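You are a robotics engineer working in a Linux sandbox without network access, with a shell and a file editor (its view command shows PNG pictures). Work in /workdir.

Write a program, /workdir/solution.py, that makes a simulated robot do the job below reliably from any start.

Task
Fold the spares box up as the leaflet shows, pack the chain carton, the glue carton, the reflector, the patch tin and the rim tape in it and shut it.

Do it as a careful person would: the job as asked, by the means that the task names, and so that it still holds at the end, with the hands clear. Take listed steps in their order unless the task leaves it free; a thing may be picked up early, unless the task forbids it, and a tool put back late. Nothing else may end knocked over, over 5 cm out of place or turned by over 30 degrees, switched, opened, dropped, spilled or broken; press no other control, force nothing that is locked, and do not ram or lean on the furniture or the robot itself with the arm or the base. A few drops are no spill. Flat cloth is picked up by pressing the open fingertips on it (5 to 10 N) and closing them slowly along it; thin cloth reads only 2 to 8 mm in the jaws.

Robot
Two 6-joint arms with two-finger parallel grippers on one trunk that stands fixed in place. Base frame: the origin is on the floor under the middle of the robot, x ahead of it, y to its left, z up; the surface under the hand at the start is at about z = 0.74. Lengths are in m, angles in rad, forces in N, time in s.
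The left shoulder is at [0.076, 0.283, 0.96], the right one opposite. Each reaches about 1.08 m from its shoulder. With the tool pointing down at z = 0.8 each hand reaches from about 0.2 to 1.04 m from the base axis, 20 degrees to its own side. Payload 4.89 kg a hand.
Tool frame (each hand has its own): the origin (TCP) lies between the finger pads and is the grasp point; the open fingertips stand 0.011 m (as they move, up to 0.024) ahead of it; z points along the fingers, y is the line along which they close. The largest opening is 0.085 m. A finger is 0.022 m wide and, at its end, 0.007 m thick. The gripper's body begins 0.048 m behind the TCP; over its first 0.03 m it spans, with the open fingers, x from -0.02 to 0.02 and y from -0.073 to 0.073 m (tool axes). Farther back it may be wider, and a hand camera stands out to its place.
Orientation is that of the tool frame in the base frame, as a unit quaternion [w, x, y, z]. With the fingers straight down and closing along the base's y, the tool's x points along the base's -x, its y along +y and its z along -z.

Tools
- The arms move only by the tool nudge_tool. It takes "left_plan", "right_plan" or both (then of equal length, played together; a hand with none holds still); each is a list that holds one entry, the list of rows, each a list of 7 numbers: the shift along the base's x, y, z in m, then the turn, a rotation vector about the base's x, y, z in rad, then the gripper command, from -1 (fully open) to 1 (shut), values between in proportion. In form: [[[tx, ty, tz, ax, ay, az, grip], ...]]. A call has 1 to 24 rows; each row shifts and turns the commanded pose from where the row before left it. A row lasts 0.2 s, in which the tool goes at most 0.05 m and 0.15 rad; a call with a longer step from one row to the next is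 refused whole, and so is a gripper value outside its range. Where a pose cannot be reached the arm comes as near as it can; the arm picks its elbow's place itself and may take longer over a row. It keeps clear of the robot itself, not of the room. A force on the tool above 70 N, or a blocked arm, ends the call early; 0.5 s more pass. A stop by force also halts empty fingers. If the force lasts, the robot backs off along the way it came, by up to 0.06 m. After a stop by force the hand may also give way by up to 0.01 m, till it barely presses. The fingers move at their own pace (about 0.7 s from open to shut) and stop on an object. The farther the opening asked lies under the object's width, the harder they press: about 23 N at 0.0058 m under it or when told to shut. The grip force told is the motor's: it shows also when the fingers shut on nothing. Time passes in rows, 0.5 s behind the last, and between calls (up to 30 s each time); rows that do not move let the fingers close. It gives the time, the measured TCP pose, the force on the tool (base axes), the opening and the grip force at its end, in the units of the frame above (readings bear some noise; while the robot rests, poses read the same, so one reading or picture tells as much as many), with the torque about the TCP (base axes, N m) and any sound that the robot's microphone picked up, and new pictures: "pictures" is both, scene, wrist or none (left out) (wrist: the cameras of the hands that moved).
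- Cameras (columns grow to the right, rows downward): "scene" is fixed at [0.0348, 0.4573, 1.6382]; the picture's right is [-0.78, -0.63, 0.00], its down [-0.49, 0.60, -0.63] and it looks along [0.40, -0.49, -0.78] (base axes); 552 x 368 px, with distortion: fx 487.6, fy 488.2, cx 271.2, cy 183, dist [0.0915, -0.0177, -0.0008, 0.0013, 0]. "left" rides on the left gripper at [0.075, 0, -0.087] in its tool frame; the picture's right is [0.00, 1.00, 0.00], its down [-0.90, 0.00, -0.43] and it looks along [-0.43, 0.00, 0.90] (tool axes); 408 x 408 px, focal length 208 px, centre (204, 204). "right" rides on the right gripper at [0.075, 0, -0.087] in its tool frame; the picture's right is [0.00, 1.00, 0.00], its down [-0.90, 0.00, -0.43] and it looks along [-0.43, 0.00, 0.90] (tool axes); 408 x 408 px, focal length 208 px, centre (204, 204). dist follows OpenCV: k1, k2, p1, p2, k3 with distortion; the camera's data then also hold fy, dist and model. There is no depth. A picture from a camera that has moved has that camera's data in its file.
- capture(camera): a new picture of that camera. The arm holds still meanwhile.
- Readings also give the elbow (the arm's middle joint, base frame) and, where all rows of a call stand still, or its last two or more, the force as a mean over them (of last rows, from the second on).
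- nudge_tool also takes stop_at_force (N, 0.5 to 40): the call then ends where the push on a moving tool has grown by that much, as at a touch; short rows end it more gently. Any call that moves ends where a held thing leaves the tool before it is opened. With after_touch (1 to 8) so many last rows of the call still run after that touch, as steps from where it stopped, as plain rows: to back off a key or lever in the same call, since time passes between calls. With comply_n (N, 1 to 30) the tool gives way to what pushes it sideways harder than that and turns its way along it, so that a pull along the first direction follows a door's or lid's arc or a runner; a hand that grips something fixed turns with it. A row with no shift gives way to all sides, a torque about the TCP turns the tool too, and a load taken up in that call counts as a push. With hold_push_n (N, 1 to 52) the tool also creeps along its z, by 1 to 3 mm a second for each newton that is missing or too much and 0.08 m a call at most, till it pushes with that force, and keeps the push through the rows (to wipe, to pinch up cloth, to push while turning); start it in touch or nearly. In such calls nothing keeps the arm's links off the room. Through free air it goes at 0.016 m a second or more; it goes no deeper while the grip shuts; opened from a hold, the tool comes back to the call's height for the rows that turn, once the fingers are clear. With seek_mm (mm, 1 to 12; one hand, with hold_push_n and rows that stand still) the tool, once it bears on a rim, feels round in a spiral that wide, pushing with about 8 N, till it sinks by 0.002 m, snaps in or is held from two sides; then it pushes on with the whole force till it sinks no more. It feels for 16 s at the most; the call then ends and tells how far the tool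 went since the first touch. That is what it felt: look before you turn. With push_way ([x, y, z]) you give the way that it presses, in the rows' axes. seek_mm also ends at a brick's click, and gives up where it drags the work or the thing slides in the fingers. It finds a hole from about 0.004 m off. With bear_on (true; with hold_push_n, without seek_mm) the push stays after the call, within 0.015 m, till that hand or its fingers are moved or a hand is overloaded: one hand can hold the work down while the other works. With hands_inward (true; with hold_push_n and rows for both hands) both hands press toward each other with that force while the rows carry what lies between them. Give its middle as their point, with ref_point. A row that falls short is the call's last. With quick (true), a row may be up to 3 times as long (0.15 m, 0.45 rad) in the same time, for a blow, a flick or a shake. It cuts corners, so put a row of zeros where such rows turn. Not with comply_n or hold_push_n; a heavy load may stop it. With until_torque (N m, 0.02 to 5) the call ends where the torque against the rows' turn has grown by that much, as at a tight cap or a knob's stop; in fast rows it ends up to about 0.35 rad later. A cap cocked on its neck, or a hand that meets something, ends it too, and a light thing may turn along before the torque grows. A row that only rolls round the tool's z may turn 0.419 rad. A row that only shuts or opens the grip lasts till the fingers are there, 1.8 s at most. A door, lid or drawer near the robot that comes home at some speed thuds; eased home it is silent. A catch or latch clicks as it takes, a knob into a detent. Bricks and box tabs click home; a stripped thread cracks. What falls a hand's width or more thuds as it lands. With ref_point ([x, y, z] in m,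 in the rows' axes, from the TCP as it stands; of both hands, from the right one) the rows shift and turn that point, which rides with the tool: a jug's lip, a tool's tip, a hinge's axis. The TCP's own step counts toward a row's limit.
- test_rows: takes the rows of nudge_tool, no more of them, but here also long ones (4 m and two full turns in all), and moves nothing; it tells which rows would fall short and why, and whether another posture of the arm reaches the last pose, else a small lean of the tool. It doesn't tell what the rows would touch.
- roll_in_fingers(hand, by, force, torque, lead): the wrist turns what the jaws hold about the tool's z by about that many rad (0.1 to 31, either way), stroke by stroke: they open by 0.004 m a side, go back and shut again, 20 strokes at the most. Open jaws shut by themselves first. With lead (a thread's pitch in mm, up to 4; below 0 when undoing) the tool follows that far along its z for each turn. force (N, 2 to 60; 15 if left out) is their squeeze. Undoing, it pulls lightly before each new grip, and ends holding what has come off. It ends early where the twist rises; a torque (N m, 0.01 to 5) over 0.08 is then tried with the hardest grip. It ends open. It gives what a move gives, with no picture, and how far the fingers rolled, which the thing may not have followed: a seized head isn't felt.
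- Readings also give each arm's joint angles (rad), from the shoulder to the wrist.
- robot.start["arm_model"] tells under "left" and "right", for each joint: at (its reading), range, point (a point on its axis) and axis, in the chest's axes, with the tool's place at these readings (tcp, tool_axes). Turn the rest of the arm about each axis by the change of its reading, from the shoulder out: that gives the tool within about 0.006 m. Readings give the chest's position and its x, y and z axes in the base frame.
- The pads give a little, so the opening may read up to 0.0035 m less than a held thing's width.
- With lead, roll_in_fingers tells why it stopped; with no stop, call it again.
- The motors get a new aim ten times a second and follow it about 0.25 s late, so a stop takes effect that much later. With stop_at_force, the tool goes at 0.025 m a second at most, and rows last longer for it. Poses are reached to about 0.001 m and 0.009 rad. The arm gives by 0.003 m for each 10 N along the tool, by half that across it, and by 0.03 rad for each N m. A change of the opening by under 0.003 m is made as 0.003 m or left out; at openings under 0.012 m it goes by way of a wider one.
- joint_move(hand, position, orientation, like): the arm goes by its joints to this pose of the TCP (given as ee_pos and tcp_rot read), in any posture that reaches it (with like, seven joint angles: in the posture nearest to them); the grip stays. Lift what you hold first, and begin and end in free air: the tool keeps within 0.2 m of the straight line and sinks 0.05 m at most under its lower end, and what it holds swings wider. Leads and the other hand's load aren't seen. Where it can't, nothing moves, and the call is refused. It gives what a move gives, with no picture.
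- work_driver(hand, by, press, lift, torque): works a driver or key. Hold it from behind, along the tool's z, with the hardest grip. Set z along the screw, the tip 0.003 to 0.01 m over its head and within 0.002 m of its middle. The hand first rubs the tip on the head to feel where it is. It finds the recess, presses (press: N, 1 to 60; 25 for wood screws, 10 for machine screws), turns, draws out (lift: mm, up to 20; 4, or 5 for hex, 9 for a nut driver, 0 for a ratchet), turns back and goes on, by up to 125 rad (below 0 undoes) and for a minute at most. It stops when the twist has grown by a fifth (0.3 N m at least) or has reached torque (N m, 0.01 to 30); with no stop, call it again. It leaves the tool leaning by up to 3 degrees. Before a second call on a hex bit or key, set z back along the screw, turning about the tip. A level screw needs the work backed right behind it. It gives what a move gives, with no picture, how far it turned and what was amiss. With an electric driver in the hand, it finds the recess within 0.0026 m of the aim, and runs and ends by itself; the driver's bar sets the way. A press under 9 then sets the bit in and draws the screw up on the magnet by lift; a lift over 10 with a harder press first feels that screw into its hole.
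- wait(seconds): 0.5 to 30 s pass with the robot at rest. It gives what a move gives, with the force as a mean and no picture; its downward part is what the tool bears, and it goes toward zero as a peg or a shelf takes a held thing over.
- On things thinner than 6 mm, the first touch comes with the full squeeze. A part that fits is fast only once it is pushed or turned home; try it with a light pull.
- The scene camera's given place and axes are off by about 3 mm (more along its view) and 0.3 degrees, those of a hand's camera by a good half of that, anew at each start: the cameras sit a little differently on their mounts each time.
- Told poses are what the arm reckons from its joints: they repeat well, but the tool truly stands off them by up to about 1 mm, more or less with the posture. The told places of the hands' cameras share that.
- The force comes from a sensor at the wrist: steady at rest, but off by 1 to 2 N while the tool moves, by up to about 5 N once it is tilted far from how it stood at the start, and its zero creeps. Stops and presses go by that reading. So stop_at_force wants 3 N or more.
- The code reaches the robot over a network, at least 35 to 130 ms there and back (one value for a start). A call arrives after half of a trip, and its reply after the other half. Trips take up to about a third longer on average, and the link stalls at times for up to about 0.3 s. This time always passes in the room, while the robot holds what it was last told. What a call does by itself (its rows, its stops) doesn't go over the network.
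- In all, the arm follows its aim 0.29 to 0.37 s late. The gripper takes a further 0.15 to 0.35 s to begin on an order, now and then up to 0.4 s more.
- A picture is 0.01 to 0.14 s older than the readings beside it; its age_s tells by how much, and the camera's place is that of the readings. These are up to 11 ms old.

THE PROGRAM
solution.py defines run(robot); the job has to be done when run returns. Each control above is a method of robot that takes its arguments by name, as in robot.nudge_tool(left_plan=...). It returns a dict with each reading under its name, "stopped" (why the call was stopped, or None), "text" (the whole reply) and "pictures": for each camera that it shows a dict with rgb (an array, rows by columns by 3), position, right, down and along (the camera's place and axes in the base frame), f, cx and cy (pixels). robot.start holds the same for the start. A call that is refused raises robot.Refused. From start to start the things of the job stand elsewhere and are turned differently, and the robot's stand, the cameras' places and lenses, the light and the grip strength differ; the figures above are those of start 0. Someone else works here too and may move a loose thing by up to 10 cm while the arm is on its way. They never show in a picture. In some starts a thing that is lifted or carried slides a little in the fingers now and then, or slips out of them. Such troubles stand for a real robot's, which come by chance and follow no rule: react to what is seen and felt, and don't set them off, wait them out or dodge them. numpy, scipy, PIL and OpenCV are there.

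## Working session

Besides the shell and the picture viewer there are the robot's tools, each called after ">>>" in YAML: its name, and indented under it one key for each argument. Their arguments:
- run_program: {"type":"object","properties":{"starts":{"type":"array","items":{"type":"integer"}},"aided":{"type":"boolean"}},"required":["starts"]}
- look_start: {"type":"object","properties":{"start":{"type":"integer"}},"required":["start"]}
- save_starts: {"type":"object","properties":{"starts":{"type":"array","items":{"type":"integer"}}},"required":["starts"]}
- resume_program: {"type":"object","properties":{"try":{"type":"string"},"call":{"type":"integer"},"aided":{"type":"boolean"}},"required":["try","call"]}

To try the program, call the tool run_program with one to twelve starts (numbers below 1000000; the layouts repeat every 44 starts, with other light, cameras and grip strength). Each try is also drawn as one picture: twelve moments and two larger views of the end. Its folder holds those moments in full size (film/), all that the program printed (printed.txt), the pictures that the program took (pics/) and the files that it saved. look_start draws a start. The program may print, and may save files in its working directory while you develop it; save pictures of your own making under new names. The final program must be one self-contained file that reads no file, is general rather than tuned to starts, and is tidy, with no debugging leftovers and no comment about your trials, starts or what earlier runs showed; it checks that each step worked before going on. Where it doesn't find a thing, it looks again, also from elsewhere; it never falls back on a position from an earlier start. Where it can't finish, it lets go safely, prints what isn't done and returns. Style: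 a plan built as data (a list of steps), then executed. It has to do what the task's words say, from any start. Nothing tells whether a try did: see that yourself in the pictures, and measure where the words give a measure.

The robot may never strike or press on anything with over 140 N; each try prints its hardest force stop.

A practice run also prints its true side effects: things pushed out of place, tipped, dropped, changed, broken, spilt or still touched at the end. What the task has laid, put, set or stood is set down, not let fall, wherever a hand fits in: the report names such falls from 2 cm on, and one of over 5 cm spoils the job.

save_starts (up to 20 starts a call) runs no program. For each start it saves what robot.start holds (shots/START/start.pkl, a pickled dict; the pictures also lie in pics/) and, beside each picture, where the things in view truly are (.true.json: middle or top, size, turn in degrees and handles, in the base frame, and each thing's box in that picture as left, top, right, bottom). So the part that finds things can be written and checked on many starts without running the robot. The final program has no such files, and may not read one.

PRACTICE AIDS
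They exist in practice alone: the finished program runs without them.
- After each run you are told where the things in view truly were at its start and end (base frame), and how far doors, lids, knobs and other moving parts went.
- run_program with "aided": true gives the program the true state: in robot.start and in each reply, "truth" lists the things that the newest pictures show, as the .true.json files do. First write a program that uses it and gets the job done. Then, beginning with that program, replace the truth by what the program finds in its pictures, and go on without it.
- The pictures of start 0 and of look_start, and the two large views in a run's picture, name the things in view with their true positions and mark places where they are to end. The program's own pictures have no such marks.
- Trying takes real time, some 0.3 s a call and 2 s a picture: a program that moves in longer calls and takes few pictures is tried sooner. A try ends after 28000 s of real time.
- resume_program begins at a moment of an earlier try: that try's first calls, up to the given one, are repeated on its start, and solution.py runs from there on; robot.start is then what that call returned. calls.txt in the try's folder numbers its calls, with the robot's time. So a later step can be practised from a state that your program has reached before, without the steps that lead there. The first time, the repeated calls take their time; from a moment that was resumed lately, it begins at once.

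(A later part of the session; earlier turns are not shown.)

```bash
cd /workdir; cat src/f_plan.py src/c_eyes.py
```

```text
# ---------------------------------------------------------------- who does what, and where

# The mm that the arms have to spare, the working hand, its way, and where the other one holds.
Setup = namedtuple('Setup', 'spare hand way pin')


@lru_cache
def pin_spots(step):
    """The leaning fingers that can hold the box for a step without touching its card."""
    spots = [Spot(np.array([x, y, 9.0]), -0.8 * heading(lean) - Z, -heading(lean))
             for (x, y), lean in product(step.pins, range(0, 360, 30))]
    box = Frame(0, 0, 0)
    free = clearance(grippers(*poses_for(spots, box), 0), specks(box, step.card)) > 4
    return [spot for spot, is_free in zip(spots, free) if is_free]


def holding(hand, step, box, pins):
    """The arm's spheres at each pin and above it, and its mm to spare; none if it is in the way."""
    down, room = hand.fits(pins, box)
    up, room_up = hand.fits([raised(pin, step.headroom) for pin in pins], box)
    free = (room_up > 0) & (clearance(down, specks(box, step.card)) > 4)
    return down, up, room * free


def setups(rig, step, box, pins=None):
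    """The ways to do a step with the box in that place, each with its mm to spare."""
    for hand in (rig.right, rig.left):
        candidates = pin_spots(step) if step.pins and pins is None else (pins or {}).get(hand.other)
        holder = None
        for way in step.ways() if step.suits(rig, hand) else ():
            spots = step.spots(*way)
            spots += [raised(spots[end], step.headroom) for end in (0, -1)]
            arm, spare = hand.fits(spots, box)
            spare, helping = spare.min(), step.helper_spots(*way)
            if spare < 0 or not hand.arm.rolls_freely(*poses_for(spots[:-2], box)):
                continue
            if helping:
                helper, room = hand.other.fits(helping[0], box)
                meanwhile = hand.fits(helping[1], box)[0]
                spare = min(spare, room.min(), clearance(helper, meanwhile).min() - Hand.APART)
            if spare > rig.margin and not step.pins:
                yield Setup(spare, hand, way, None)
            elif spare > rig.margin and candidates:
                down, up, room = holder = holder or holding(hand.other, step, box, candidates)
                usable = [i for i, pin in enumerate(candidates)
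                          if room[i] > 0 and step.allows(hand, pin.tip[:2], *way)]
                if not usable:
                    continue
                room = np.minimum(room[usable], clearance(down[usable], arm) - Hand.APART)
                if helping:
                    room = np.minimum(room, clearance(up[usable], meanwhile) - Hand.APART)
                if room.max() > rig.margin:
                    pin = candidates[usable[room.argmax()]]
                    yield Setup(min(spare, room.max()), hand, way, pin)


def best_setup(rig, step):
    """The roomiest way to do a step now; a hand that already holds the box stays if it can."""
    held = {hand: [hand.pin] for hand in rig.hands if hand.pin is not None and step.pins and any(
        np.allclose(np.r_[hand.pin.tip, hand.pin.along], np.r_[pin.tip, pin.along])
        for pin in pin_spots(step))}
    options = [setup for setup in setups(rig, step, rig.box, held) if setup.spare > 4]
    return max(options or setups(rig, step, rig.box), key=lambda setup: min(setup.spare, 25),
               default=None)


def hold(rig, hand, pin):
    """Pin the box to the table; the other hand looks on in case the box has moved."""
    rig.park()
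    for _ in range(3):
        hand.travel(raised(pin, rig.headroom))
        if has_moved(rig, hand.other):
            return False
        hand.move(raised(pin, 75))
        height = hand.touch(raised(pin, 0), guard=5, step=3)
        if height is not None and height < 16:
            rig.wait(0.5)
            hand.pin, hand.unloaded = pin, hand.force()
            hand.bear()
            hand.bear()
            if pin.tip[1] > BACK + WALL:
                rig.folds.update({'back wall': 0, 'lid': 0})
            return not has_moved(rig, hand.other, stay=True)
    raise Failed('the box cannot be held down')


def side_grips(rig):
    """Grips on the top of a side wall that stands."""
    return [upright(sign * (SIDE + 1.5), 0, 32, camera, 30)
            for name, sign in (('near side', 1), ('far side', -1)) for camera in (Y, -Y)
            if rig.folds.get(name, 0) > 80]


def choose_place(rig, steps):
    """A place near by for as many as may be of the next steps, with a hand and a grip; or None."""
    moves = sorted(product(span(-90, 75, 15), span(-175, 200, 25), span(-40, 40, 8)),
                   key=lambda move: np.hypot(move[0], 0.6 * move[1]) + 1.5 * abs(move[2]))
    outline = footprint(rig.folds)
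    order, best = list(steps), (0, None)

    def room_at(box):
        return rig.room.clearance(specks(box, outline))

    def support(box):
        """By how many mm the floor and the lid's middle lie well within the table's edge."""
        points = [[SIDE, FRONT, 0], [SIDE, BACK, 0], [50, 230, 0], [10, 360, 0]]
        return rig.room.table.to_local(box.to_base(points))[:, 0].min() - 10

    def possible(step, box):
        return any(setup.spare > rig.margin + 4 for setup in setups(rig, step, box))

    for move in moves:
        box = rig.box.shifted(*move)
        if support(box) < min(0, support(rig.box)) or room_at(box) < 6 or min(
                room_at(rig.box.toward(box, t)) for t in (0.3, 0.6)) < min(4, room_at(rig.box)):
            continue
        lacking = next((step for step in order if not possible(step, box)), None)
        if lacking:
            order.sort(key=lambda step: step is not lacking)
            if steps.index(lacking) <= best[0]:
                continue
        count = next((i for i, step in enumerate(steps) if lacking and not possible(step, box)),
                     len(steps))
        grips = [(min(hand.fits([grip, raised(grip, 110)], place)[1].min()
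                      for place in (rig.box, box)), hand, grip)
                 for hand in rig.hands for grip in side_grips(rig)]
        spare, hand, grip = max(grips, key=lambda option: option[0], default=(0, None, None))
        if count > best[0] and spare > 0:
            best = count, (box, hand, grip)
            if not lacking:
                break
    return best[1]


def slide(rig, box, hand, grip):
    """Take the box by a side wall and slide it to a new place."""
    rig.park()
    if has_moved(rig, hand):
        return
    hand.travel(raised(grip, 70))
    if not hand.move(grip, step=5, guard=6) and 1.5 < hand.grip(0) < 6:
        poses = [poses_for([grip._replace(gap=0)], rig.box.toward(box, t))
                 for t in np.linspace(0, 1, 12)]
        hand.follow(*map(np.concatenate, zip(*poses)), step=8)
        rig.box = box
    hand.grip(30)
    look(rig, hand)


def make_way(rig, step):
    """Choose a place for the left hand to park in which it keeps no hand from a step."""
    for x, y in ((0.33, 0.42), (0.45, 0.45), (0.55, 0.35)):
        is_free = rig.left.set_home(x, y) > 40 or x < 0.4
        if is_free and any(step.suits(rig, hand) for hand in rig.hands):
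            return
    raise Failed(f'no hand gets near enough to {step.title}')


def prepare(rig, todo):
    """Get the box and the holding hand ready for the next step; return it and its setup."""
    make_way(rig, todo[0])
    for _ in range(10):
        for step in todo:
            setup = step.number == todo[0].number and best_setup(rig, step)
            if setup:
                break
        else:
            stage = [step for step in todo if step.headroom == todo[0].headroom]
            place = choose_place(rig, stage)
            if place:
                slide(rig, *place)
            elif rig.margin > -4:
                rig.margin -= 4
            else:
                raise Failed('there is no room for the hands at the box')
            continue
        holder = setup.hand.other
        if setup.pin is None:
            (rig if holder.pin else holder).park()
            return step, setup
        if setup.pin is holder.pin or hold(rig, holder, setup.pin):
            return step, setup
    raise Failed('the box does not stay where it is needed')


# ---------------------------------------------------------------- the job

# The steps in the leaflet's order; those that share a number may be done in any order.
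PLAN = [
    FoldUp(1, 'near side', [(SIDE, y) for y in (0, 35, -35)], X, 53.5, top=163, seconds=8),
    FoldUp(1, 'far side', [(-SIDE, y) for y in (0, 35, -35)], -X, 53.5, top=163, seconds=8),
    FoldEar(2, 'far', 'back'),
    FoldEar(2, 'far', 'front'),
    FoldEar(2, 'near', 'back'),
    FoldEar(2, 'near', 'front'),
    CurlFront(3),
    LockFront(4),
    RaiseBack(5),
    *(Pack(number, spare) for number, spare in enumerate(SPARES, 6)),
    FoldUp(11, 'far wing', [(-WING, y) for y in (250, 215, 280)], -X, 46, top=160, seconds=4),
    FoldUp(11, 'near wing', [(WING, y) for y in (250, 215, 280)], X, 46, top=160, seconds=4),
    FoldUp(11, 'flap', [(x, BACK + WALL + LID) for x in (0, -35, 35)], Y, 44.8, top=125, seconds=4,
           rest=70),
    LiftLid(12),
    ShutLid(13),
]


def carry_out(rig, todo):
    """Do the steps and strike each off once it is checked; try a missed one again."""
    missed = None
    while todo:
        step = todo[0]
        try:
            if missed:
                missed.take_stock(rig)
            step, setup = prepare(rig, todo)
            step.do(rig, setup.hand, *setup.way)
            step.check(rig, setup.hand)
            todo.remove(step)
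            rig.margin, missed = 0, None
        except Missed as miss:
            missed = step
            rig.misses[step] += 1
            if rig.misses[step] > 4:
                raise
            print(f'Trying again, as {miss}.')
            rig.let_go()


def run(robot):
    """Do the job; whatever comes of it, end with both hands free and away from the box."""
    rig, todo = Rig(robot), list(PLAN)
    try:
        survey(rig)
        find_spares(rig, rig.left, sorted(SPARES, key=lambda spare: -spare.width), rig.room.board)
        carry_out(rig, todo)
        print('The box is folded, packed and shut.')
    except Exception as failure:
        print(f'Stopped, as {failure}. Not done:', '; '.join(step.title for step in todo))
    rig.let_go()
# ---------------------------------------------------------------- looking

# A thing to find: how it looks, the mm between the points of its outline that are tested, and
# the least share of them that has to lie on an edge.
Sought = namedtuple('Sought', 'name shape tint spacing least')

BLANK = Sought('blank', panels({}), card_tint, 6, 0.45)
TABLE_TOP = Sought('table', {'top': prism(
    [(0, 0, 0), (0, -1272, 0), (780, -1272, 0), (780, 0, 0)], -Z)}, table_tint, 10, 0.25)
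LEAFLET = Sought('leaflet', {'face': prism(
    [(-210, 0, 0), (210, 0, 0), (210, 141, 265), (-210, 141, 265)], Y)}, paper_tint, 10, 0.4)
BOARD = Sought('board', {'board': block(160, 290, 9)}, card_tint, 5, 0.5)


def snapshots(rig, *cameras):
    return [View(rig, camera, rig.call('capture', camera=camera)['pictures'][camera])
            for camera in cameras]


def locate(views, sought, *grid):
    """The frame of a thing, sought on a grid of places; None where it does not show well."""
    frame = search(views, sought.tint, sought.shape, *grid, 4 * sought.spacing)
    found = fit(views, sought.tint, lambda _: sought.shape, frame, spacing=sought.spacing)
    return found.frame if found.share > sought.least and found.count > 20 else None


def go_looking(rig, hand, target, facing=None):
    """Bring a hand's camera over a point of the box's frame, if asked from a certain side."""
    home = unit(rig.box.to_local(hand.arm.base) * [1, 1, 0] - target * [1, 1, 0])
    liked = 30 * home if facing is None else 150 * facing
    spots = [Spot(target + offset * heading(way) + 250 * Z, -Z, camera,
                  hand.gap if hand.carrying else 85)
             for offset in (40, 100, 170, 250) for way in range(0, 360, 30)
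             for camera in (heading(way), home)]
    spheres, spare = hand.fits(spots, rig.box)
    spare = np.minimum(spare, clearance(spheres, hand.other.spheres()) - 45)
    cost = [np.linalg.norm(spot.tip - 250 * Z - target - 60 * spot.camera) - spot.camera @ liked
            for spot in spots] - np.minimum(spare, 60)
    if spare.max() < 0:
        raise Failed(f'the {hand.name} hand cannot get a view')
    hand.travel(spots[np.where(spare > 0, cost, np.inf).argmin()])


def overview(rig, hand, x, y, lean):
    """A view from high over the table, with the hand leaning forward by so many rad."""
    hand.cross(np.array([x, y, hand.home[0][2]]), turn(-lean * Y) @ hand.home[1])
    view, = snapshots(rig, hand.name)
    hand.park()
    return view


def find(rig, views, sought, *grid):
    """Find a thing in the views; failing that, in views from other places."""
    frame = locate(views, sought, *grid)
    for hand, x, y in ((rig.right, 0.55, -0.15), (rig.left, 0.4, 0.05), (rig.right, 0.35, -0.4)):
        if not frame:
            views = [views[-1], overview(rig, hand, x, y, 0.3)]
            frame = locate(views, sought, *grid)
    if not frame:
        raise Failed(f'the {sought.name} is nowhere to be seen')
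    return frame


def fit_box(rig, views, frames, guesses):
    """The best fit of the box from guesses at its frame and its folds, the likeliest first."""
    fits = []
    for frame, folds in zip(frames, guesses):
        loose = {name: angle for name, angle in folds.items() if name not in rig.locked}
        found = fit(views, card_tint, lambda angles: panels({**folds, **angles}), frame, loose)
        fits.append(found._replace(angles={**folds, **found.angles}))
    merits = [(2 * found.share - 1) * found.count for found in fits]
    merits[0] += 10
    return fits[np.argmax(merits)]


def look(rig, hand, stay=False, guesses=None):
    """Find the box anew, from other sides if need be; return the fit."""
    guesses = guesses or [rig.folds]
    for facing in (None, -Y, X, Y):
        if facing is not None or not stay:
            go_looking(rig, hand, (100 if rig.locked else 40) * Y, facing)
        views = snapshots(rig, hand.name)
        found = fit_box(rig, views, [rig.box] * len(guesses), guesses)
        if found.share < 0.7 or found.count < 50:
            views += snapshots(rig, 'scene')
            shifts = span(-128, 128, 8)
            frames = [search(views, card_tint, panels(folds), rig.box, span(-36, 36, 3),
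                             shifts, shifts) for folds in guesses]
            found = fit_box(rig, views, frames, guesses)
        if found.share > 0.55 and found.count >= 50:
            rig.box = found.frame
            return found
    raise Failed('the box is nowhere to be seen')


def has_moved(rig, hand, stay=False):
    """Look at the box and tell whether it lies elsewhere than was thought."""
    thought = rig.box
    return look(rig, hand, stay).frame.distance(thought) > 8


def calibrate(rig, hand):
    """Learn how a hand's camera sits on its mount, from views of the blank from two sides."""
    for _ in range(3):
        views = []
        for facing in (Y, -Y):
            go_looking(rig, hand, 70 * Y, facing)
            views += snapshots(rig, hand.name)
        found = fit(views, card_tint, panels, rig.box, cameras=[hand.name])
        singly = [fit([view], card_tint, panels, found.frame, reaches=[2]) for view in views]
        if min(single.share for single in singly) > 0.7:
            rig.box = found.frame
            return
        rig.mounts[hand.name][:] = 0
        look(rig, hand)
    raise Failed(f'the {hand.name} camera does not see the blank well')


def survey(rig):
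    """Find the blank and all that stands round it."""
    room = rig.room
    rig.park()
    views = snapshots(rig, 'left', 'right')
    views += [overview(rig, rig.right, 0.42, -0.2, 0.45), overview(rig, rig.left, 0.38, 0.15, 0.3)]
    shifts = span(-360, 360, 10)
    rig.box = find(rig, views, BLANK, rig.box, span(-54, 54, 3), shifts, shifts)
    room.table = find(rig, views, TABLE_TOP, Frame(*rig.box.place[:2], 0), span(-55, 55, 1),
                      span(-310, -90, 10), span(350, 850, 10))
    room.leaflet = find(rig, views, LEAFLET, room.table.shifted(400, -600, -90), span(-30, 30, 2),
                        span(-240, 240, 12), span(-120, 120, 12))
    for view in views:
        view.hide(BLANK.shape, rig.box)
        view.hide(LEAFLET.shape, room.leaflet)
    room.board = find(rig, views, BOARD, room.table.shifted(300, -230), span(-90, 87, 3),
                      span(-240, 240, 10), span(-160, 160, 10))
    for hand in (rig.right, rig.left):
        rig.park()
        calibrate(rig, hand)
```

```bash
cd /workdir; cat src/a_base.py src/b_arm.py
```

```text
"""Folds the spares box as its leaflet shows, packs the five spares and shuts it.

Work is laid out in the box's own frame, in mm and degrees: the origin lies on the table
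under the middle of the floor, +X points to the side nearest the robot, +Y to the lid.
Card springs back, so every crease is bent well past the angle at which it has to rest.
"""
import re
from collections import Counter, namedtuple
from contextlib import suppress
from copy import deepcopy
from functools import lru_cache
from itertools import product

import cv2
import numpy as np
from scipy.spatial.distance import cdist
from scipy.spatial.transform import Rotation

TABLE = 0.74
X, Y, Z = np.eye(3)

# The blank: where its creases lie and how wide its panels are.
CARD = 3.0
SIDE, EAR, FRONT, KNEE, BACK, WING = 101.4, 88.3, -91.5, -148.0, 91.6, 96.8
WALL, WALL_TOP, LID = 53.1, 6.7, 173.2

# Half the width of a fingertip.
FINGER = 11.0

# A pose of a hand: its fingertips, the way they point, the side of its camera, its opening.
Spot = namedtuple('Spot', 'tip along camera gap', defaults=[0])


class Failed(Exception):
    """The job cannot go on."""


class Missed(Failed):
    """A step did not work, but may be tried again."""


def unit(v):
    return v / np.linalg.norm(v, axis=-1, keepdims=True)


def cos_sin(degrees):
    return np.cos(np.radians(degrees)), np.sin(np.radians(degrees))


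def dot(a, b):
    return (a * b).sum(-1, keepdims=True)


def turn(vector):
    """The rotation matrix of a rotation vector in rad."""
    return Rotation.from_rotvec(vector).as_matrix()


def heading(degrees):
    return np.array([*cos_sin(degrees), 0])


def span(first, last, step):
    """Evenly spaced values from first to last, at most step apart."""
    return np.linspace(first, last, int(np.ceil(abs(last - first) / step)) + 1)


def upright(x, y, z, camera, gap=0):
    return Spot(np.array([x, y, z], float), -Z, camera, gap)


def raised(spot, z):
    return spot._replace(tip=np.array([spot.tip[0], spot.tip[1], z]))


class Frame:
    """A frame on the table top: x and y in m and yaw in rad in the base frame, mm inside."""

    def __init__(self, x, y, yaw):
        self.place = np.array([x, y, yaw], float)
        self.origin = np.array([x, y, TABLE])
        self.axes = turn(yaw * Z)

    def to_base(self, points):
        return self.origin + np.asarray(points, float) @ self.axes.T / 1000

    def to_local(self, points):
        return (np.asarray(points, float) - self.origin) @ self.axes * 1000

    def shifted(self, x, y, degrees=0.0):
        return Frame(*self.to_base([x, y, 0])[:2], self.place[2] + np.radians(degrees))

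    def toward(self, other, share):
        return Frame(*(self.place + (other.place - self.place) * share))

    def distance(self, other):
        """About how far, in mm, a point of the box lies apart in the two frames."""
        points = 100 * np.array([X, -X, Y, -Y])
        return 1000 * np.linalg.norm(self.to_base(points) - other.to_base(points), axis=1).max()


# ---------------------------------------------------------------- arms

# Bulges of a hand's way through free air: forward, to its own side and up, the least first.
DETOURS = sorted(product(span(-0.16, 0.16, 0.08), (-0.08, 0, 0.08, 0.16, 0.28), (0, 0.1, 0.2)),
                 key=np.linalg.norm)


def tip_length(gap):
    """How far, in m, the fingertips stand ahead of the TCP at an opening in mm."""
    return np.interp(gap, [0, 9, 21, 42, 64, 85], [23.7, 24.6, 25.0, 23.4, 19.3, 12.8]) / 1000


def poses_for(spots, box):
    """The TCP positions and tool axes, in the base frame, for spots in the box's frame."""
    tip, along, camera, gap = (np.array(column, float) for column in zip(*spots))
    along = unit(along)
    camera = unit(camera - along * dot(camera, along))
    tool = box.axes @ np.stack([camera, np.cross(along, camera), along], -1)
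    return box.to_base(tip) - tool[:, :, 2] * tip_length(gap)[:, None], tool


def beads(first, last, radius, count):
    """Spheres (x, y, z, radius) along a line, or along each of many lines."""
    centres = np.linspace(first, last, count, axis=-2)
    return np.concatenate([centres, np.full_like(centres[..., :1], radius)], -1)


def specks(frame, points):
    """Points of a frame as spheres without size in the base frame."""
    return np.c_[frame.to_base(points), np.zeros(len(points))]


@lru_cache
def gripper_spheres(gap):
    """The gripper and its camera as spheres in the tool frame, in m."""
    half, tip = gap / 2000, tip_length(gap)
    parts = [beads([0, 0, -0.085], [0, 0, -0.142], 0.043, 3),
             beads([-0.042, 0, -0.095], [-0.042, 0, -0.13], 0.024, 2),
             [[0.08, 0, -0.1, 0.028], [0.05, 0, -0.115, 0.015]]]
    for side in (-1, 1):
        parts += [beads([0, side * (half + 0.001), tip - 0.006],
                        [0, side * (half + 0.004), tip - 0.034], 0.011, 3),
                  beads([0, side * (half + 0.017), tip - 0.048],
                        [0, side * (0.052 + half / 4), -0.068 - half / 3], 0.018, 4)]
    return np.vstack(parts)


def grippers(tcp, tool, gaps):
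    """The gripper's spheres in the base frame at each pose."""
    spheres = np.array([gripper_spheres(gap) for gap in np.broadcast_to(gaps, len(tcp))])
    spheres[..., :3] = spheres[..., :3] @ tool.transpose(0, 2, 1) + tcp[:, None]
    return spheres


def clearance(these, those):
    """The least distance in mm from each of many sets of spheres to all of the others."""
    those = those.reshape(-1, 4)
    apart = cdist(these.reshape(-1, 4)[:, :3], those[:, :3]) - those[:, 3]
    return 1000 * (apart.min(1).reshape(these.shape[:-1]) - these[..., 3]).min(-1)


class Arm:
    """One arm's reach and rough shape, with the elbow up, for many poses at once."""

    def __init__(self, model, chest):
        point, axis = np.array(model['point']), np.array(model['axis'])
        self.base = point[0] + chest
        self.side = np.sign(-self.base[1])
        self.upper, self.fore = (np.linalg.norm(np.cross(point[j] - point[i], axis[1]))
                                 for i, j in ((1, 3), (3, 4)))
        self.shoulder, self.offset = np.abs((point[[1, 5]] - point[0]) @ axis[1])
        self.wrist, self.tool = np.abs(axis[5:] @ (model['tcp'] - point[5]))

    def layout(self, tcp, along):
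        """The wrist's middle, the arm's plane as two level ways, and the wrist's forward way."""
        middle = tcp - self.tool * along
        x, y, _ = (middle - self.base).T
        pan = np.arctan2(y, x) - self.side * np.arcsin(np.minimum(1, self.offset / np.hypot(x, y)))
        out = np.stack([np.cos(pan), np.sin(pan), 0 * pan], -1)
        across = np.cross(Z, out)
        return middle, out, self.side * across, unit(np.cross(along, across))

    def roll(self, tcp, tool):
        """The last joint's angle at each pose."""
        camera, along = tool[:, :, 0], tool[:, :, 2]
        back = -self.layout(tcp, along)[3]
        return np.arctan2(dot(np.cross(back, camera), along), dot(back, camera))

    def rolls_freely(self, tcp, tool):
        """Whether the wrist can go from each pose to the next without passing its stop."""
        return (np.abs(np.diff(self.roll(tcp, tool), axis=0)) < np.pi).all()

    def rolled(self, tcp, along, roll):
        """The tool's axes at each place, with the last joint at these angles."""
        back = -self.layout(tcp, along)[3]
        camera = np.cos(roll) * back + np.sin(roll) * np.cross(along, back)
        return np.stack([camera, np.cross(along, camera), along], -1)

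    def shape(self, tcp, tool, gaps):
        """The arm as spheres at each pose, and by about how many mm each is within reach.

        The spheres run from the post to the gripper; the caps of the joints come last.
        """
        along = tool[:, :, 2]
        middle, out, inward, forward = self.layout(tcp, along)
        knuckle = middle - self.wrist * forward
        r, h = dot(knuckle - self.base, out), dot(knuckle - self.base, Z)
        reach = np.hypot(r, h)
        rise = np.arctan2(h, r) + np.arccos(np.clip(
            (reach ** 2 + self.upper ** 2 - self.fore ** 2) / (2 * reach * self.upper), -1, 1))
        base = self.base + 0 * tcp
        elbow = base + self.upper * (np.cos(rise) * out + np.sin(rise) * Z)
        wrist, shoulder = knuckle - self.offset * inward, self.shoulder * inward
        spheres = np.concatenate([
            beads(base - 0.15 * Z, base, 0.065, 3), beads(base, base + shoulder, 0.065, 3),
            beads(base + shoulder, elbow + shoulder, 0.058, 8),
            beads(elbow + shoulder, elbow, 0.06, 3), beads(elbow, wrist, 0.043, 9),
            beads(wrist - 0.015 * inward, knuckle, 0.043, 4),
            beads(knuckle - 0.02 * forward, middle, 0.043, 4),
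            beads(middle - 0.02 * along, middle + 0.1 * along, 0.043, 4),
            grippers(tcp, tool, gaps),
            beads(base + 1.1 * shoulder, base, 0.08, 1),
            beads(elbow + 1.15 * shoulder, elbow, 0.102, 1), beads(elbow, elbow, 0.08, 1),
            beads(wrist - 0.02 * inward, wrist, 0.058, 2)], 1)
        root, end = spheres[:, :14, None], spheres[:, None, 25:-5]
        fold = np.linalg.norm(root[..., :3] - end[..., :3], axis=-1) - root[..., 3] - end[..., 3]
        ease = np.c_[1000 * (self.upper + self.fore - 0.008 - reach), 1000 * (r - 0.06),
                     1000 * fold.min((1, 2)) - 28, 150 * (2.98 - np.abs(self.roll(tcp, tool)))]
        return spheres, ease.min(1)


class Room:
    """What stands round the box: the robot's slab, the leaflet, the board of spares and the rack.

    The table's frame lies at its near left corner, and the rack stands beside that end.
    """

    def __init__(self):
        self.table = self.leaflet = self.board = None

    def clearance(self, spheres, board=True):
        """The least distance in mm from each set of spheres to these things."""
        centre, radius = spheres[..., :3], 1000 * spheres[..., 3]
        apart = 1000 * np.hypot(np.maximum(centre[..., 0] - 0.162, 0),
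                                np.maximum(centre[..., 2] - 0.8, 0))
        if self.table:
            u, v, z = np.moveaxis(self.table.to_local(centre), -1, 0)
            apart = np.minimum(apart, np.hypot(np.maximum(390 - u, 0), np.maximum(15 - v, 0)))
        if self.leaflet:
            u, v, z = np.moveaxis(self.leaflet.to_local(centre), -1, 0)
            apart = np.minimum(apart, np.max(
                [np.abs(u) - 215, 0.42 * z - 0.907 * v, z - 268, v - 200], 0))
        if self.board and board:
            u, v, z = np.moveaxis(self.board.to_local(centre), -1, 0)
            apart = np.minimum(apart, np.max([np.abs(u) - 80, np.abs(v) - 145, z - 33], 0))
        return (apart - radius).min(-1)


class Hand:
    """Moves one hand through spots of the box's frame, at least APART mm from the other arm."""
    APART = 12

    def __init__(self, rig, name):
        self.rig, self.name, self.other = rig, name, None
        self.arm = Arm(rig.reading['arm_model'][name], np.array(rig.reading['chest position']))
        self.gap = min(85, round(self.opening()))
        self.aim = self.pose()
        self.pin = self.unloaded = self.carrying = self.home = self.parked = None
        self.set_home(0.33, -0.58 if name == 'right' else 0.42)

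    def set_home(self, x, y):
        """Choose where the hand parks; return the mm that it has to spare there."""
        self.home = np.array([x, y, 1.09]), turn(np.pi * Y)
        self.parked = self.arm.shape(self.home[0][None], self.home[1][None], 85)[0]
        return self.rig.room.clearance(self.parked[0, 3:])

    def read(self, what):
        return np.array(self.rig.reading[f'{self.name}_{what}'], float)

    def pose(self):
        w, x, y, z = self.read('tcp_rot')
        return self.read('ee_pos'), Rotation.from_quat([x, y, z, w]).as_matrix()

    def opening(self):
        return 1000 * float(self.read('finger_gap'))

    def force(self):
        return self.read('wrist_force') @ self.rig.box.axes

    def tip(self):
        tcp, tool = self.pose()
        return self.rig.box.to_local(tcp + tool[:, 2] * tip_length(self.gap))

    def spheres(self):
        tcp, tool = self.pose()
        return self.arm.shape(tcp[None], tool[None], self.gap)[0]

    def fits(self, spots, box, board=True):
        """The arm's spheres at these spots, and its mm to spare while the other is parked."""
        spheres, ease = self.arm.shape(*poses_for(spots, box), [spot.gap for spot in spots])
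        return spheres, np.min([ease, self.rig.room.clearance(spheres[:, 3:], board) - 3,
                                clearance(spheres, self.other.parked) - self.APART], 0)

    def play(self, rows, **options):
        """Send rows of shifts and turns, with the opening that the hand is to have."""
        plan = [[[*map(float, row), 1 - 2 * self.gap / 85] for row in rows]]
        return self.rig.call('nudge_tool', **{f'{self.name}_plan': plan}, **options)

    def follow(self, tcps, tools, step=40, guard=None):
        """Go through poses, step mm a row. With a guard in N, say whether a touch ended it."""
        rows, goals = [], []
        for goal, (tcp, tool) in enumerate(zip(tcps, tools)):
            shift, twist = tcp - self.aim[0], Rotation.from_matrix(tool @ self.aim[1].T).as_rotvec()
            count = int(max(1000 * np.linalg.norm(shift) / step, np.linalg.norm(twist) / 0.14)) + 1
            rows += [np.r_[shift, twist] / count] * count
            goals += [goal] * count
            self.aim = tcp, tool
        options = {'stop_at_force': guard} if guard else {}
        for first in range(0, len(rows), 24):
            reply = self.play(rows[first:first + 24], **options)
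            stopped = reply['stopped'] or ('out of reach' in reply['text'] and 'out of reach')
            if not stopped:
                continue
            self.aim = self.pose()
            let_go = re.search(r'row (\d+).*left the tool', stopped)
            if let_go and self.carrying:
                raise Missed(f'the {self.carrying} slipped out of the fingers')
            if let_go:
                goal = goals[first + int(let_go[1]) - 1]
                return self.follow(tcps[goal:], tools[goal:], step, guard)
            if guard and reply['stopped']:
                return True
            self.rig.margin += 8
            raise Missed(f'the {self.name} hand was stopped: {stopped}')
        return False

    def move(self, *spots, step=40, guard=None):
        self.gap = spots[-1].gap
        return self.follow(*poses_for(spots, self.rig.box), step, guard)

    def grip(self, gap):
        """Set the opening where the hand stands and return the opening that it reads."""
        self.gap = gap
        stopped = self.play(np.zeros((1, 6)))['stopped']
        if stopped and 'left the tool' not in stopped:
            raise Missed(f'the {self.name} hand was stopped: {stopped}')
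        self.rig.wait(0.5)
        return self.opening()

    def rise(self, height=None):
        """Go straight up until the fingertips are over the box, or at least that high."""
        self.aim = tcp, tool = self.pose()
        rise = ((height or self.rig.headroom) - self.tip()[2]) / 1000
        if rise > 0.002:
            tcps = tcp + np.minimum(rise, [0.004, 0.01, rise / 2, rise])[:, None] * Z
            tools = np.array([tool] * 4)
            apart = clearance(self.arm.shape(tcps, tools, self.gap)[0], self.other.spheres())
            if apart.min() < min(0, apart[0] - 2):
                raise Missed(f'the {self.name} hand is hemmed in')
            self.follow(tcps, tools)
        self.pin = None

    def cross(self, tcp, tool):
        """Go to a pose on a way that is clear of the other arm and the room."""
        first, facing = self.pose()
        ends = np.array([first, tcp])
        rolls = self.arm.roll(ends, np.array([facing, tool]))
        count = int(max(np.ptp(rolls) / 0.12, np.linalg.norm(tcp - first) / 0.035)) + 6
        t = np.linspace(0, 1, count)[:, None]
        along = unit(facing[:, 2] * (1 - t) + tool[:, 2] * t)
        line = first + (tcp - first) * t + abs(tcp[2] - first[2]) * t * (1 - t) * Z
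        ways = []
        for detour in DETOURS:
            tcps = line + np.multiply(detour, [1, -self.arm.side, 1]) * np.sin(np.pi * t)
            tools = self.arm.rolled(tcps, along, rolls[0] * (1 - t) + rolls[1] * t)
            spheres, ease = self.arm.shape(tcps, tools, self.gap)
            if self.carrying:
                end = 0.03 * tools[:, :, 0]
                spheres = np.concatenate([spheres, beads(tcps - end, tcps + end, 0.024, 3)], 1)
            spare = np.array([ease, self.rig.room.clearance(spheres[:, 3:]) - 10,
                              clearance(spheres, self.other.spheres()) - self.APART - 6])
            wanted = np.minimum(self.rig.margin, spare[:, [0, -1]].min(1))
            ways.append(((wanted - spare.min(1)).max(), tcps, tools))
            if ways[-1][0] < 2:
                break
        lack, tcps, tools = min(ways, key=lambda way: way[0])
        if lack > max(2, self.rig.margin + 7):
            raise Failed(f'the {self.name} hand finds no free way')
        self.follow(tcps[1:], tools[1:])
        self.aim = self.pose()

    def travel(self, spot, height=None):
        """Go up, across and down to a spot in free air."""
        height = height or self.rig.headroom
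        self.rise(height)
        self.gap = spot.gap
        tcps, tools = poses_for([raised(spot, max(height, spot.tip[2]))], self.rig.box)
        self.cross(tcps[0], tools[0])
        self.move(spot)
        self.aim = self.pose()

    def park(self):
        """Go out of the other arm's way."""
        if np.linalg.norm(self.pose()[0] - self.home[0]) > 0.01:
            self.rise()
            self.cross(*self.home)

    def touch(self, spot, guard=4, step=1):
        """Feel down to a spot; return the fingertips' height at a touch, else None."""
        return self.tip()[2] if self.move(spot, step=step, guard=guard) else None

    def let_go(self):
        """Set down what the hand carries and open it if it grips anything."""
        self.aim = tcp, tool = self.pose()
        gripping, carrying, self.carrying = self.opening() > self.gap + 1.4, self.carrying, None
        if gripping and carrying:
            self.follow([tcp - self.tip()[2] / 1000 * Z], [tool], step=2, guard=4)
        if gripping:
            self.grip(min(85, round(self.opening()) + (8 if carrying else 22)))

    def bear(self, push=0 * Z):
        """Press down and stay so, pushing sideways by as many N as asked."""
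        excess = (self.force() - self.unloaded + push) * [1, 1, 0]
        self.play([np.r_[self.rig.box.axes @ excess / 3200, 0, 0, 0]] + [np.zeros(6)] * 4,
                  hold_push_n=35, bear_on=True, push_way=[0, 0, -1])
        self.aim = self.pose()


class Rig:
    """The robot with its newest readings, and what is known about the box and the room.

    The margin is how many mm more than usual the arms are to keep to spare. Locked folds are
    not measured any more. Until the box is found, its frame lies in the middle of the work area.
    """

    def __init__(self, robot):
        self.robot, self.reading, self.clicks = robot, robot.start, 0
        self.misses, self.margin = Counter(), 0
        self.box, self.room = Frame(0.55, -0.15, np.pi), Room()
        self.folds, self.locked, self.spares, self.headroom = {}, set(), {}, 110
        self.mounts = {camera: np.zeros(6) for camera in ('scene', 'left', 'right')}
        self.hands = self.left, self.right = Hand(self, 'left'), Hand(self, 'right')
        self.left.other, self.right.other = self.right, self.left

    def call(self, control, **arguments):
        """Use one of the robot's controls; keep its readings and count the clicks heard."""
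        try:
            reply = getattr(self.robot, control)(**arguments)
        except self.robot.Refused as refusal:
            raise Failed(f'{control} was refused: {refusal}') from refusal
        if 'left_ee_pos' in reply:
            self.reading = reply
        self.clicks += sum(line.count('click') for line in reply['text'].splitlines()
                           if line.startswith('heard'))
        return reply

    def wait(self, seconds):
        self.call('wait', seconds=seconds)

    def let_go(self):
        """Free both hands and take them away."""
        for action in (self.left.let_go, self.right.let_go, self.park):
            with suppress(Failed):
                action()

    def park(self):
        """Park both hands, the one that holds the box last unless it hems the other in."""
        first, last = sorted(self.hands, key=lambda hand: (hand.pin is not None, -hand.tip()[2]))
        try:
            first.park()
        except Failed:
            last.park()
            first.park()
        last.park()
```

```bash
cd /workdir; cat src/c_model.py src/c_fit.py; cat tmp/inject.py
```

```text
# ---------------------------------------------------------------- the blank's shape

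def prism(ring, thickness):
    """A solid as the corners of its two faces."""
    return np.array([ring, np.add(ring, thickness)])


def block(length, width, height, z=0):
    u, v = length / 2, width / 2
    return prism([(u, v, z), (-u, v, z), (-u, -v, z), (u, -v, z)], height * Z)


def disc(width, height, z=0):
    return prism([width / 2 * heading(angle) + z * Z for angle in range(0, 360, 15)], height * Z)


def both_halves(*points):
    """A panel's outline from the points of one half, as (along its crease, out from it)."""
    return [*points, *((-u, v) for u, v in reversed(points))]


def panels(folds):
    """The box's panels as named prisms in its frame, with the creases at these angles."""
    found = {}

    def add(name, origin, along, out, up, outline):
        c, s = cos_sin(folds.get(name, 0))
        out, up = c * out + s * up, c * up - s * out
        found[name] = prism(origin + np.array(outline) @ [along, out] - CARD / 2 * up, CARD * up)
        return origin, out, up

    middle = CARD / 2 * Z
    add('floor', middle + FRONT * Y, X, Y, Z, both_halves((SIDE, 0), (SIDE, BACK - FRONT)))
    for side, sx in (('near', X), ('far', -X)):
        origin, out, up = add(f'{side} side', middle + SIDE * sx, Y, sx, Z,
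                              both_halves((EAR, 0), (EAR, 53.5)))
        for end, sy in (('back', Y), ('front', -Y)):
            add(f'{side} {end} ear', origin + EAR * sy, out, sy, up,
                [(3.6, 0), (52, 0), (52, 48), (42, 58.6), (3.6, 58.6)])
    origin, out, up = add('front wall', middle + FRONT * Y, X, -Y, Z,
                          both_halves((103, 0), (103, WALL)))
    origin, out, up = add('wall top', origin + WALL * out, X, out, up,
                          both_halves((99, 0), (99, WALL_TOP)))
    add('inner wall', origin + WALL_TOP * out, X, out, up,
        both_halves((99, 0), (96, 52), (73, 52), (73, 55), (39, 55), (39, 52)))
    origin, out, up = add('back wall', middle + BACK * Y, X, Y, Z,
                          both_halves((102, 0), (102, WALL)))
    origin, out, up = add('lid', origin + WALL * out, X, out, up, both_halves((98, 0), (98, LID)))
    add('flap', origin + LID * out, X, out, up, both_halves((92, 0), (80.5, 44.8)))
    for side, sx in (('near', X), ('far', -X)):
        add(f'{side} wing', origin + WING * sx, out, sx, up,
            [(6, 0), (10.3, 15), (23.3, 28), (40.3, 38), (55.3, 46), (148.3, 46), (166.3, 0)])
    return found


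def footprint(folds):
    """Points along the edges of all panels."""
    return np.vstack([np.linspace(panel[0], np.roll(panel[0], 1, 0), 4).reshape(-1, 3)
                      for panel in panels(folds).values()])


# ---------------------------------------------------------------- finding shapes in pictures

class View:
    """A picture as logarithms of red, green and blue, blank where the robot is in the way."""

    def __init__(self, rig, camera, picture):
        self.camera, self.mount = camera, rig.mounts[camera]
        self.eye = np.array(picture['position'])
        self.axes = np.array([picture['right'], picture['down'], picture['along']]).T
        self.focus = np.array([picture['f'], picture.get('fy') or picture['f']])
        self.centre = np.array([picture['cx'], picture['cy']]) - 0.5
        rgb = np.array(picture['rgb'], np.float32)
        if picture.get('dist') is not None:
            lens = np.r_[np.c_[np.diag(self.focus), self.centre], [Z]]
            rgb = cv2.undistort(rgb, lens, np.array(picture['dist']))
        self.logs = np.log(cv2.GaussianBlur(rgb, (0, 0), 0.7) + 6)
        hidden = self.hidden(np.vstack([hand.spheres()[0] for hand in rig.hands]))
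        self.logs[hidden | (rgb.sum(-1) == 0)] = np.nan
        self.logs[[0, -1]] = self.logs[:, [0, -1]] = np.nan

    def hidden(self, spheres):
        """Which pixels look at these spheres."""
        rows, columns = self.logs.shape[:2]
        pixels = np.stack(np.meshgrid(np.arange(1, columns, 3), np.arange(1, rows, 3)), -1)
        rays = unit(np.dstack([(pixels - self.centre) / self.focus, 1 + 0 * pixels[..., 0]]))
        rays = rays @ self.axes.T
        away, radius = spheres[:, :3] - self.eye, spheres[:, 3] + 0.004
        beside = (away ** 2).sum(1) - radius ** 2
        mask = (rays @ away[beside > 0].T > np.sqrt(beside[beside > 0])).any(-1)
        return cv2.resize(np.uint8(mask), (columns, rows), interpolation=cv2.INTER_NEAREST) > 0

    def relative(self, points, nudge=np.zeros(6)):
        """Points of the base frame in the camera's axes, allowing for how it sits on its mount."""
        mount = self.mount + nudge
        return ((points - self.eye) @ self.axes - mount[:3] / 1000) @ turn(np.radians(mount[3:]))

    def project(self, points, nudge=np.zeros(6)):
        seen = self.relative(points, nudge)
        return self.centre + self.focus * seen[..., :2] / np.maximum(seen[..., 2:], 0.01)

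    def hide(self, shape, frame):
        """Blank out a thing that is known, so that it is not taken for another."""
        for solid in shape.values():
            pixels = self.project(frame.to_base(solid.reshape(-1, 3)))
            cv2.fillConvexPoly(self.logs, cv2.convexHull(np.int32(pixels.round())), [np.nan] * 3)


def sample(image, pixels):
    """An image's values at pixel places; not a number outside it."""
    places = np.float32(pixels).reshape(-1, pixels.shape[-2], 2)
    values = cv2.remap(image, places, None, cv2.INTER_LINEAR, borderMode=cv2.BORDER_REPLICATE)
    return values.reshape(pixels.shape[:-1] + image.shape[2:])


def corners_of(shape):
    return np.vstack([solid.reshape(-1, 3) for solid in shape.values()])


def outline(shape, eye, spacing):
    """Points of a shape's outline as seen from an eye in its frame.

    Each comes as shares of the corners, with its level way outward and a weight, which is
    less where edges coincide.
    """
    def shadow(points):
        return eye[:2] + (points[:, :2] - eye[:2]) * eye[2] / np.maximum(eye[2] - points[:, 2:], 80)

    corners = corners_of(shape)
    low = shadow(corners).min(0) - 12
    flat = shadow(corners) - low
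    canvas = np.zeros(np.int32(flat.max(0) + 12)[::-1], np.uint8)
    edges, first = [], 0
    for solid in shape.values():
        rings = first + np.arange(solid.size // 3).reshape(2, -1)
        nexts = np.roll(rings, 1, 1)
        for face in (*rings, *np.r_[rings, nexts[::-1]].T):
            cv2.fillPoly(canvas, [np.int32(16 * flat[face])], 1, shift=4)
        edges += [*zip(rings.flat, nexts.flat), *rings.T]
        first += rings.size
    a, b = np.array(edges).T
    ends = np.cumsum(np.linalg.norm(flat[b] - flat[a], axis=1) + 1e-6)
    places = np.interp(np.arange(spacing / 2, ends[-1], spacing), np.r_[0, ends], range(len(a) + 1))
    edge, part = np.int32(places), places[:, None] % 1
    shares = np.eye(first)[a[edge]] * (1 - part) + np.eye(first)[b[edge]] * part
    across = unit(flat[b[edge]] - flat[a[edge]]) @ [[0, 1], [-1, 0]]
    probes = shadow(shares @ corners) - low + np.array([2, 6, -2, -6])[:, None, None] * across
    covered = canvas[tuple(np.int32(probes.round()).T[::-1])].T > 0
    side = 1 * (~covered[:2].any(0) & covered[2]) - (~covered[2:].any(0) & covered[0])
    shares, outward = shares[side != 0], (across * side[:, None])[side != 0]
    beside = shadow(shares @ corners) + spacing * outward
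    crowd = np.maximum(1 - cdist(beside, beside) / max(spacing, 4) / 2, 0).sum(1)
    return shares, np.c_[outward, 0 * crowd], 2 / crowd


def search(views, tint, shape, pivot, turns, xs, ys, spacing=25):
    """The frame in which a shape's outline stands out best, of a grid round a pivot frame."""
    shares, outward, _ = outline(shape, 1e5 * Z, spacing)
    points, margin = shares @ corners_of(shape), 0.7 * (xs[1] - xs[0]) * outward
    pairs = np.vstack([points - margin, points + margin])
    shifts = np.array(list(product(xs, ys, [0])))
    scores = np.zeros((len(turns), len(shifts)))
    for view in views:
        image = tint(view)
        for score, angle in zip(scores, turns):
            frame = pivot.shifted(0, 0, angle)
            seen = view.relative(frame.to_base(pairs))
            moved = view.relative(frame.to_base(shifts)) - view.relative(frame.origin)
            x, y, depth = np.float32(moved.T[:, :, None]) + np.float32(seen.T[:, None])
            depth = np.maximum(depth, 0.01)
            (fx, fy), (cx, cy) = np.float32([view.focus, view.centre])
            inner, outer = np.hsplit(cv2.remap(image, cx + fx * x / depth, cy + fy * y / depth,
                                               cv2.INTER_NEAREST, borderValue=np.nan), 2)
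            score += np.nansum(np.clip(inner - outer, -0.2, 0.2), 1)
    angle, shift = np.unravel_index(scores.argmax(), scores.shape)
    return pivot.shifted(0, 0, turns[angle]).shifted(*shifts[shift, :2])


def edges_near(image, pixels, normals, reach):
    """How far along each normal the image falls most steeply, and by how much."""
    steps = np.arange(-reach - 2, reach + 2.1, 0.5)
    profile = sample(image, pixels[:, None] + steps[:, None] * normals[:, None])
    fall = np.nan_to_num(profile[:, :-6] - profile[:, 6:])
    best = (fall / (1 + (steps[3:-3] / reach) ** 2))[:, 1:-1].argmax(1) + 1
    before, peak, after = (fall[np.arange(len(fall)), best + k] for k in (-1, 0, 1))
    between = np.clip((after - before) / np.maximum(4 * peak - 2 * before - 2 * after, 1e-6), -1, 1)
    seen = np.isfinite(profile[:, len(steps) // 2 + np.array([-4, 0, 4])]).all(1)
    return steps[best + 3] + between / 2, np.where(seen, peak, np.nan)


Fit = namedtuple('Fit', 'frame angles share count')


def fit(views, tint, shape, frame, angles=None, spacing=5, reaches=(8, 5, 3, 2, 2), cameras=()):
    """Pull a shape's outline onto the edges in the views; shape takes a dict of angles.

    The mounts of the cameras named are refined too. The result tells how many points of the
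    outline were in view and what share of them lies on an edge.
    """
    names, given = list(angles or {}), list((angles or {}).values())
    own = 3 + len(names)
    spread = np.r_[30, 30, 10, [4] * len(names), [1.7, 1.7, 1.7, 0.17, 0.17, 0.17] * len(cameras)]
    change, images = np.zeros(len(spread)), [tint(view) for view in views]

    def state(change):
        bent = dict(zip(names, given + change[3:own]))
        return frame.shifted(*change[:3]), bent, dict(zip(cameras, change[own:].reshape(-1, 6)))

    for reach in reaches:
        states = [state(change + step) for step in np.r_[[0 * spread], np.diag(spread / 100)]]
        placed = [place.to_base(corners_of(shape(bent))) for place, bent, _ in states]
        place, bent, _ = states[0]
        found = []
        for view, image in zip(views, images):
            shares, outward, worth = outline(shape(bent), place.to_local(view.eye), spacing)
            pixels = np.array([view.project(shares @ corners, nudges.get(view.camera, np.zeros(6)))
                               for corners, (_, _, nudges) in zip(placed, states)])
            along = np.cross(outward, Z) @ place.axes.T / 1000
            mm = view.project(shares @ placed[0] + along) - view.project(shares @ placed[0]) + 1e-9
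            normals = unit(mm) @ [[0, -1], [1, 0]]
            slopes = 100 * ((pixels[1:] - pixels[0]) * normals).sum(-1).T
            found.append((slopes, worth, 0.8 + 0.7 * np.linalg.norm(mm, axis=1),
                          *edges_near(image, pixels[0], normals, reach)))
        slopes, worth, leeway, offsets, falls = map(np.concatenate, zip(*found))
        strength, step = np.clip(np.nan_to_num(falls) / 0.15, 0, 1) ** 2, 0 * change
        for width in (reach, reach / 2, reach / 3):
            weights = strength / (1 + ((offsets - slopes @ step) / width) ** 2) ** 2
            step = np.linalg.solve((slopes.T * weights) @ slopes + np.eye(len(step)),
                                   (slopes.T * weights) @ offsets - change / spread)
        change += step * spread
    place, bent, nudges = state(change)
    for mount, nudge in {view.camera: (view.mount, nudges.get(view.camera, 0))
                         for view in views}.values():
        mount += nudge
    count = worth @ np.isfinite(falls)
    good = (falls > 0.06) & (np.abs(offsets - slopes @ step) < leeway)
    return Fit(place, bent, worth @ good / max(count, 1), round(count))


def card_tint(view):
    """A mix of the colours in which card stands out from the table, be it lit or shaded."""
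    return view.logs @ np.float32([-0.3, 1.45, -1])


def paper_tint(view):
    return 0.3 * view.logs[..., 2]


def table_tint(view):
    """How nearly each pixel is as brown as the table and the wooden things on it."""
    brown = view.logs @ np.float32([1.3, -1.1, -0.2])
    return 2 * np.clip(brown - np.nanpercentile(brown, 70), -0.18, -0.08)


LAST = 10
_follow = Hand.follow; _DROPS = {}; _RNG = []
def follow(self, tcps, tools, step=40, guard=None):
    rig = self.rig
    if self.carrying and len(tcps) > 5 and step == 40 and self.carrying not in _DROPS:
        if not _RNG: _RNG.append(np.random.default_rng(int(abs(rig.room.board.place[0]) * 1e6)))
        u, f = _RNG[0].random(), _RNG[0].uniform(0.15, 1.0); _DROPS[self.carrying] = 1
        if u < 0.7:
            k = int(f * len(tcps)) + 1; _follow(self, tcps[:k], tools[:k]); g = self.gap; name = self.carrying; tip = self.tip()
            self.grip(min(85, g + 20)); self.grip(g); T = {}
            for c in (self.name, 'scene'): T.update({t['name']: t for t in rig.call('capture', camera=c)['truth']})
            t = T.get(name)
            log('  DROP', name, f'f={f:.2f} tip', tip.round(), t and (rig.box.to_local(t['centre']).round(), round((t['yaw'] - np.degrees(rig.box.place[2])) % 180), 'board', rig.room.board.to_local(t['centre'])[:2].round()))
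            raise Missed(f'the {name} slipped out of the fingers')
    return _follow(self, tcps, tools, step, guard)
Hand.follow = follow
```

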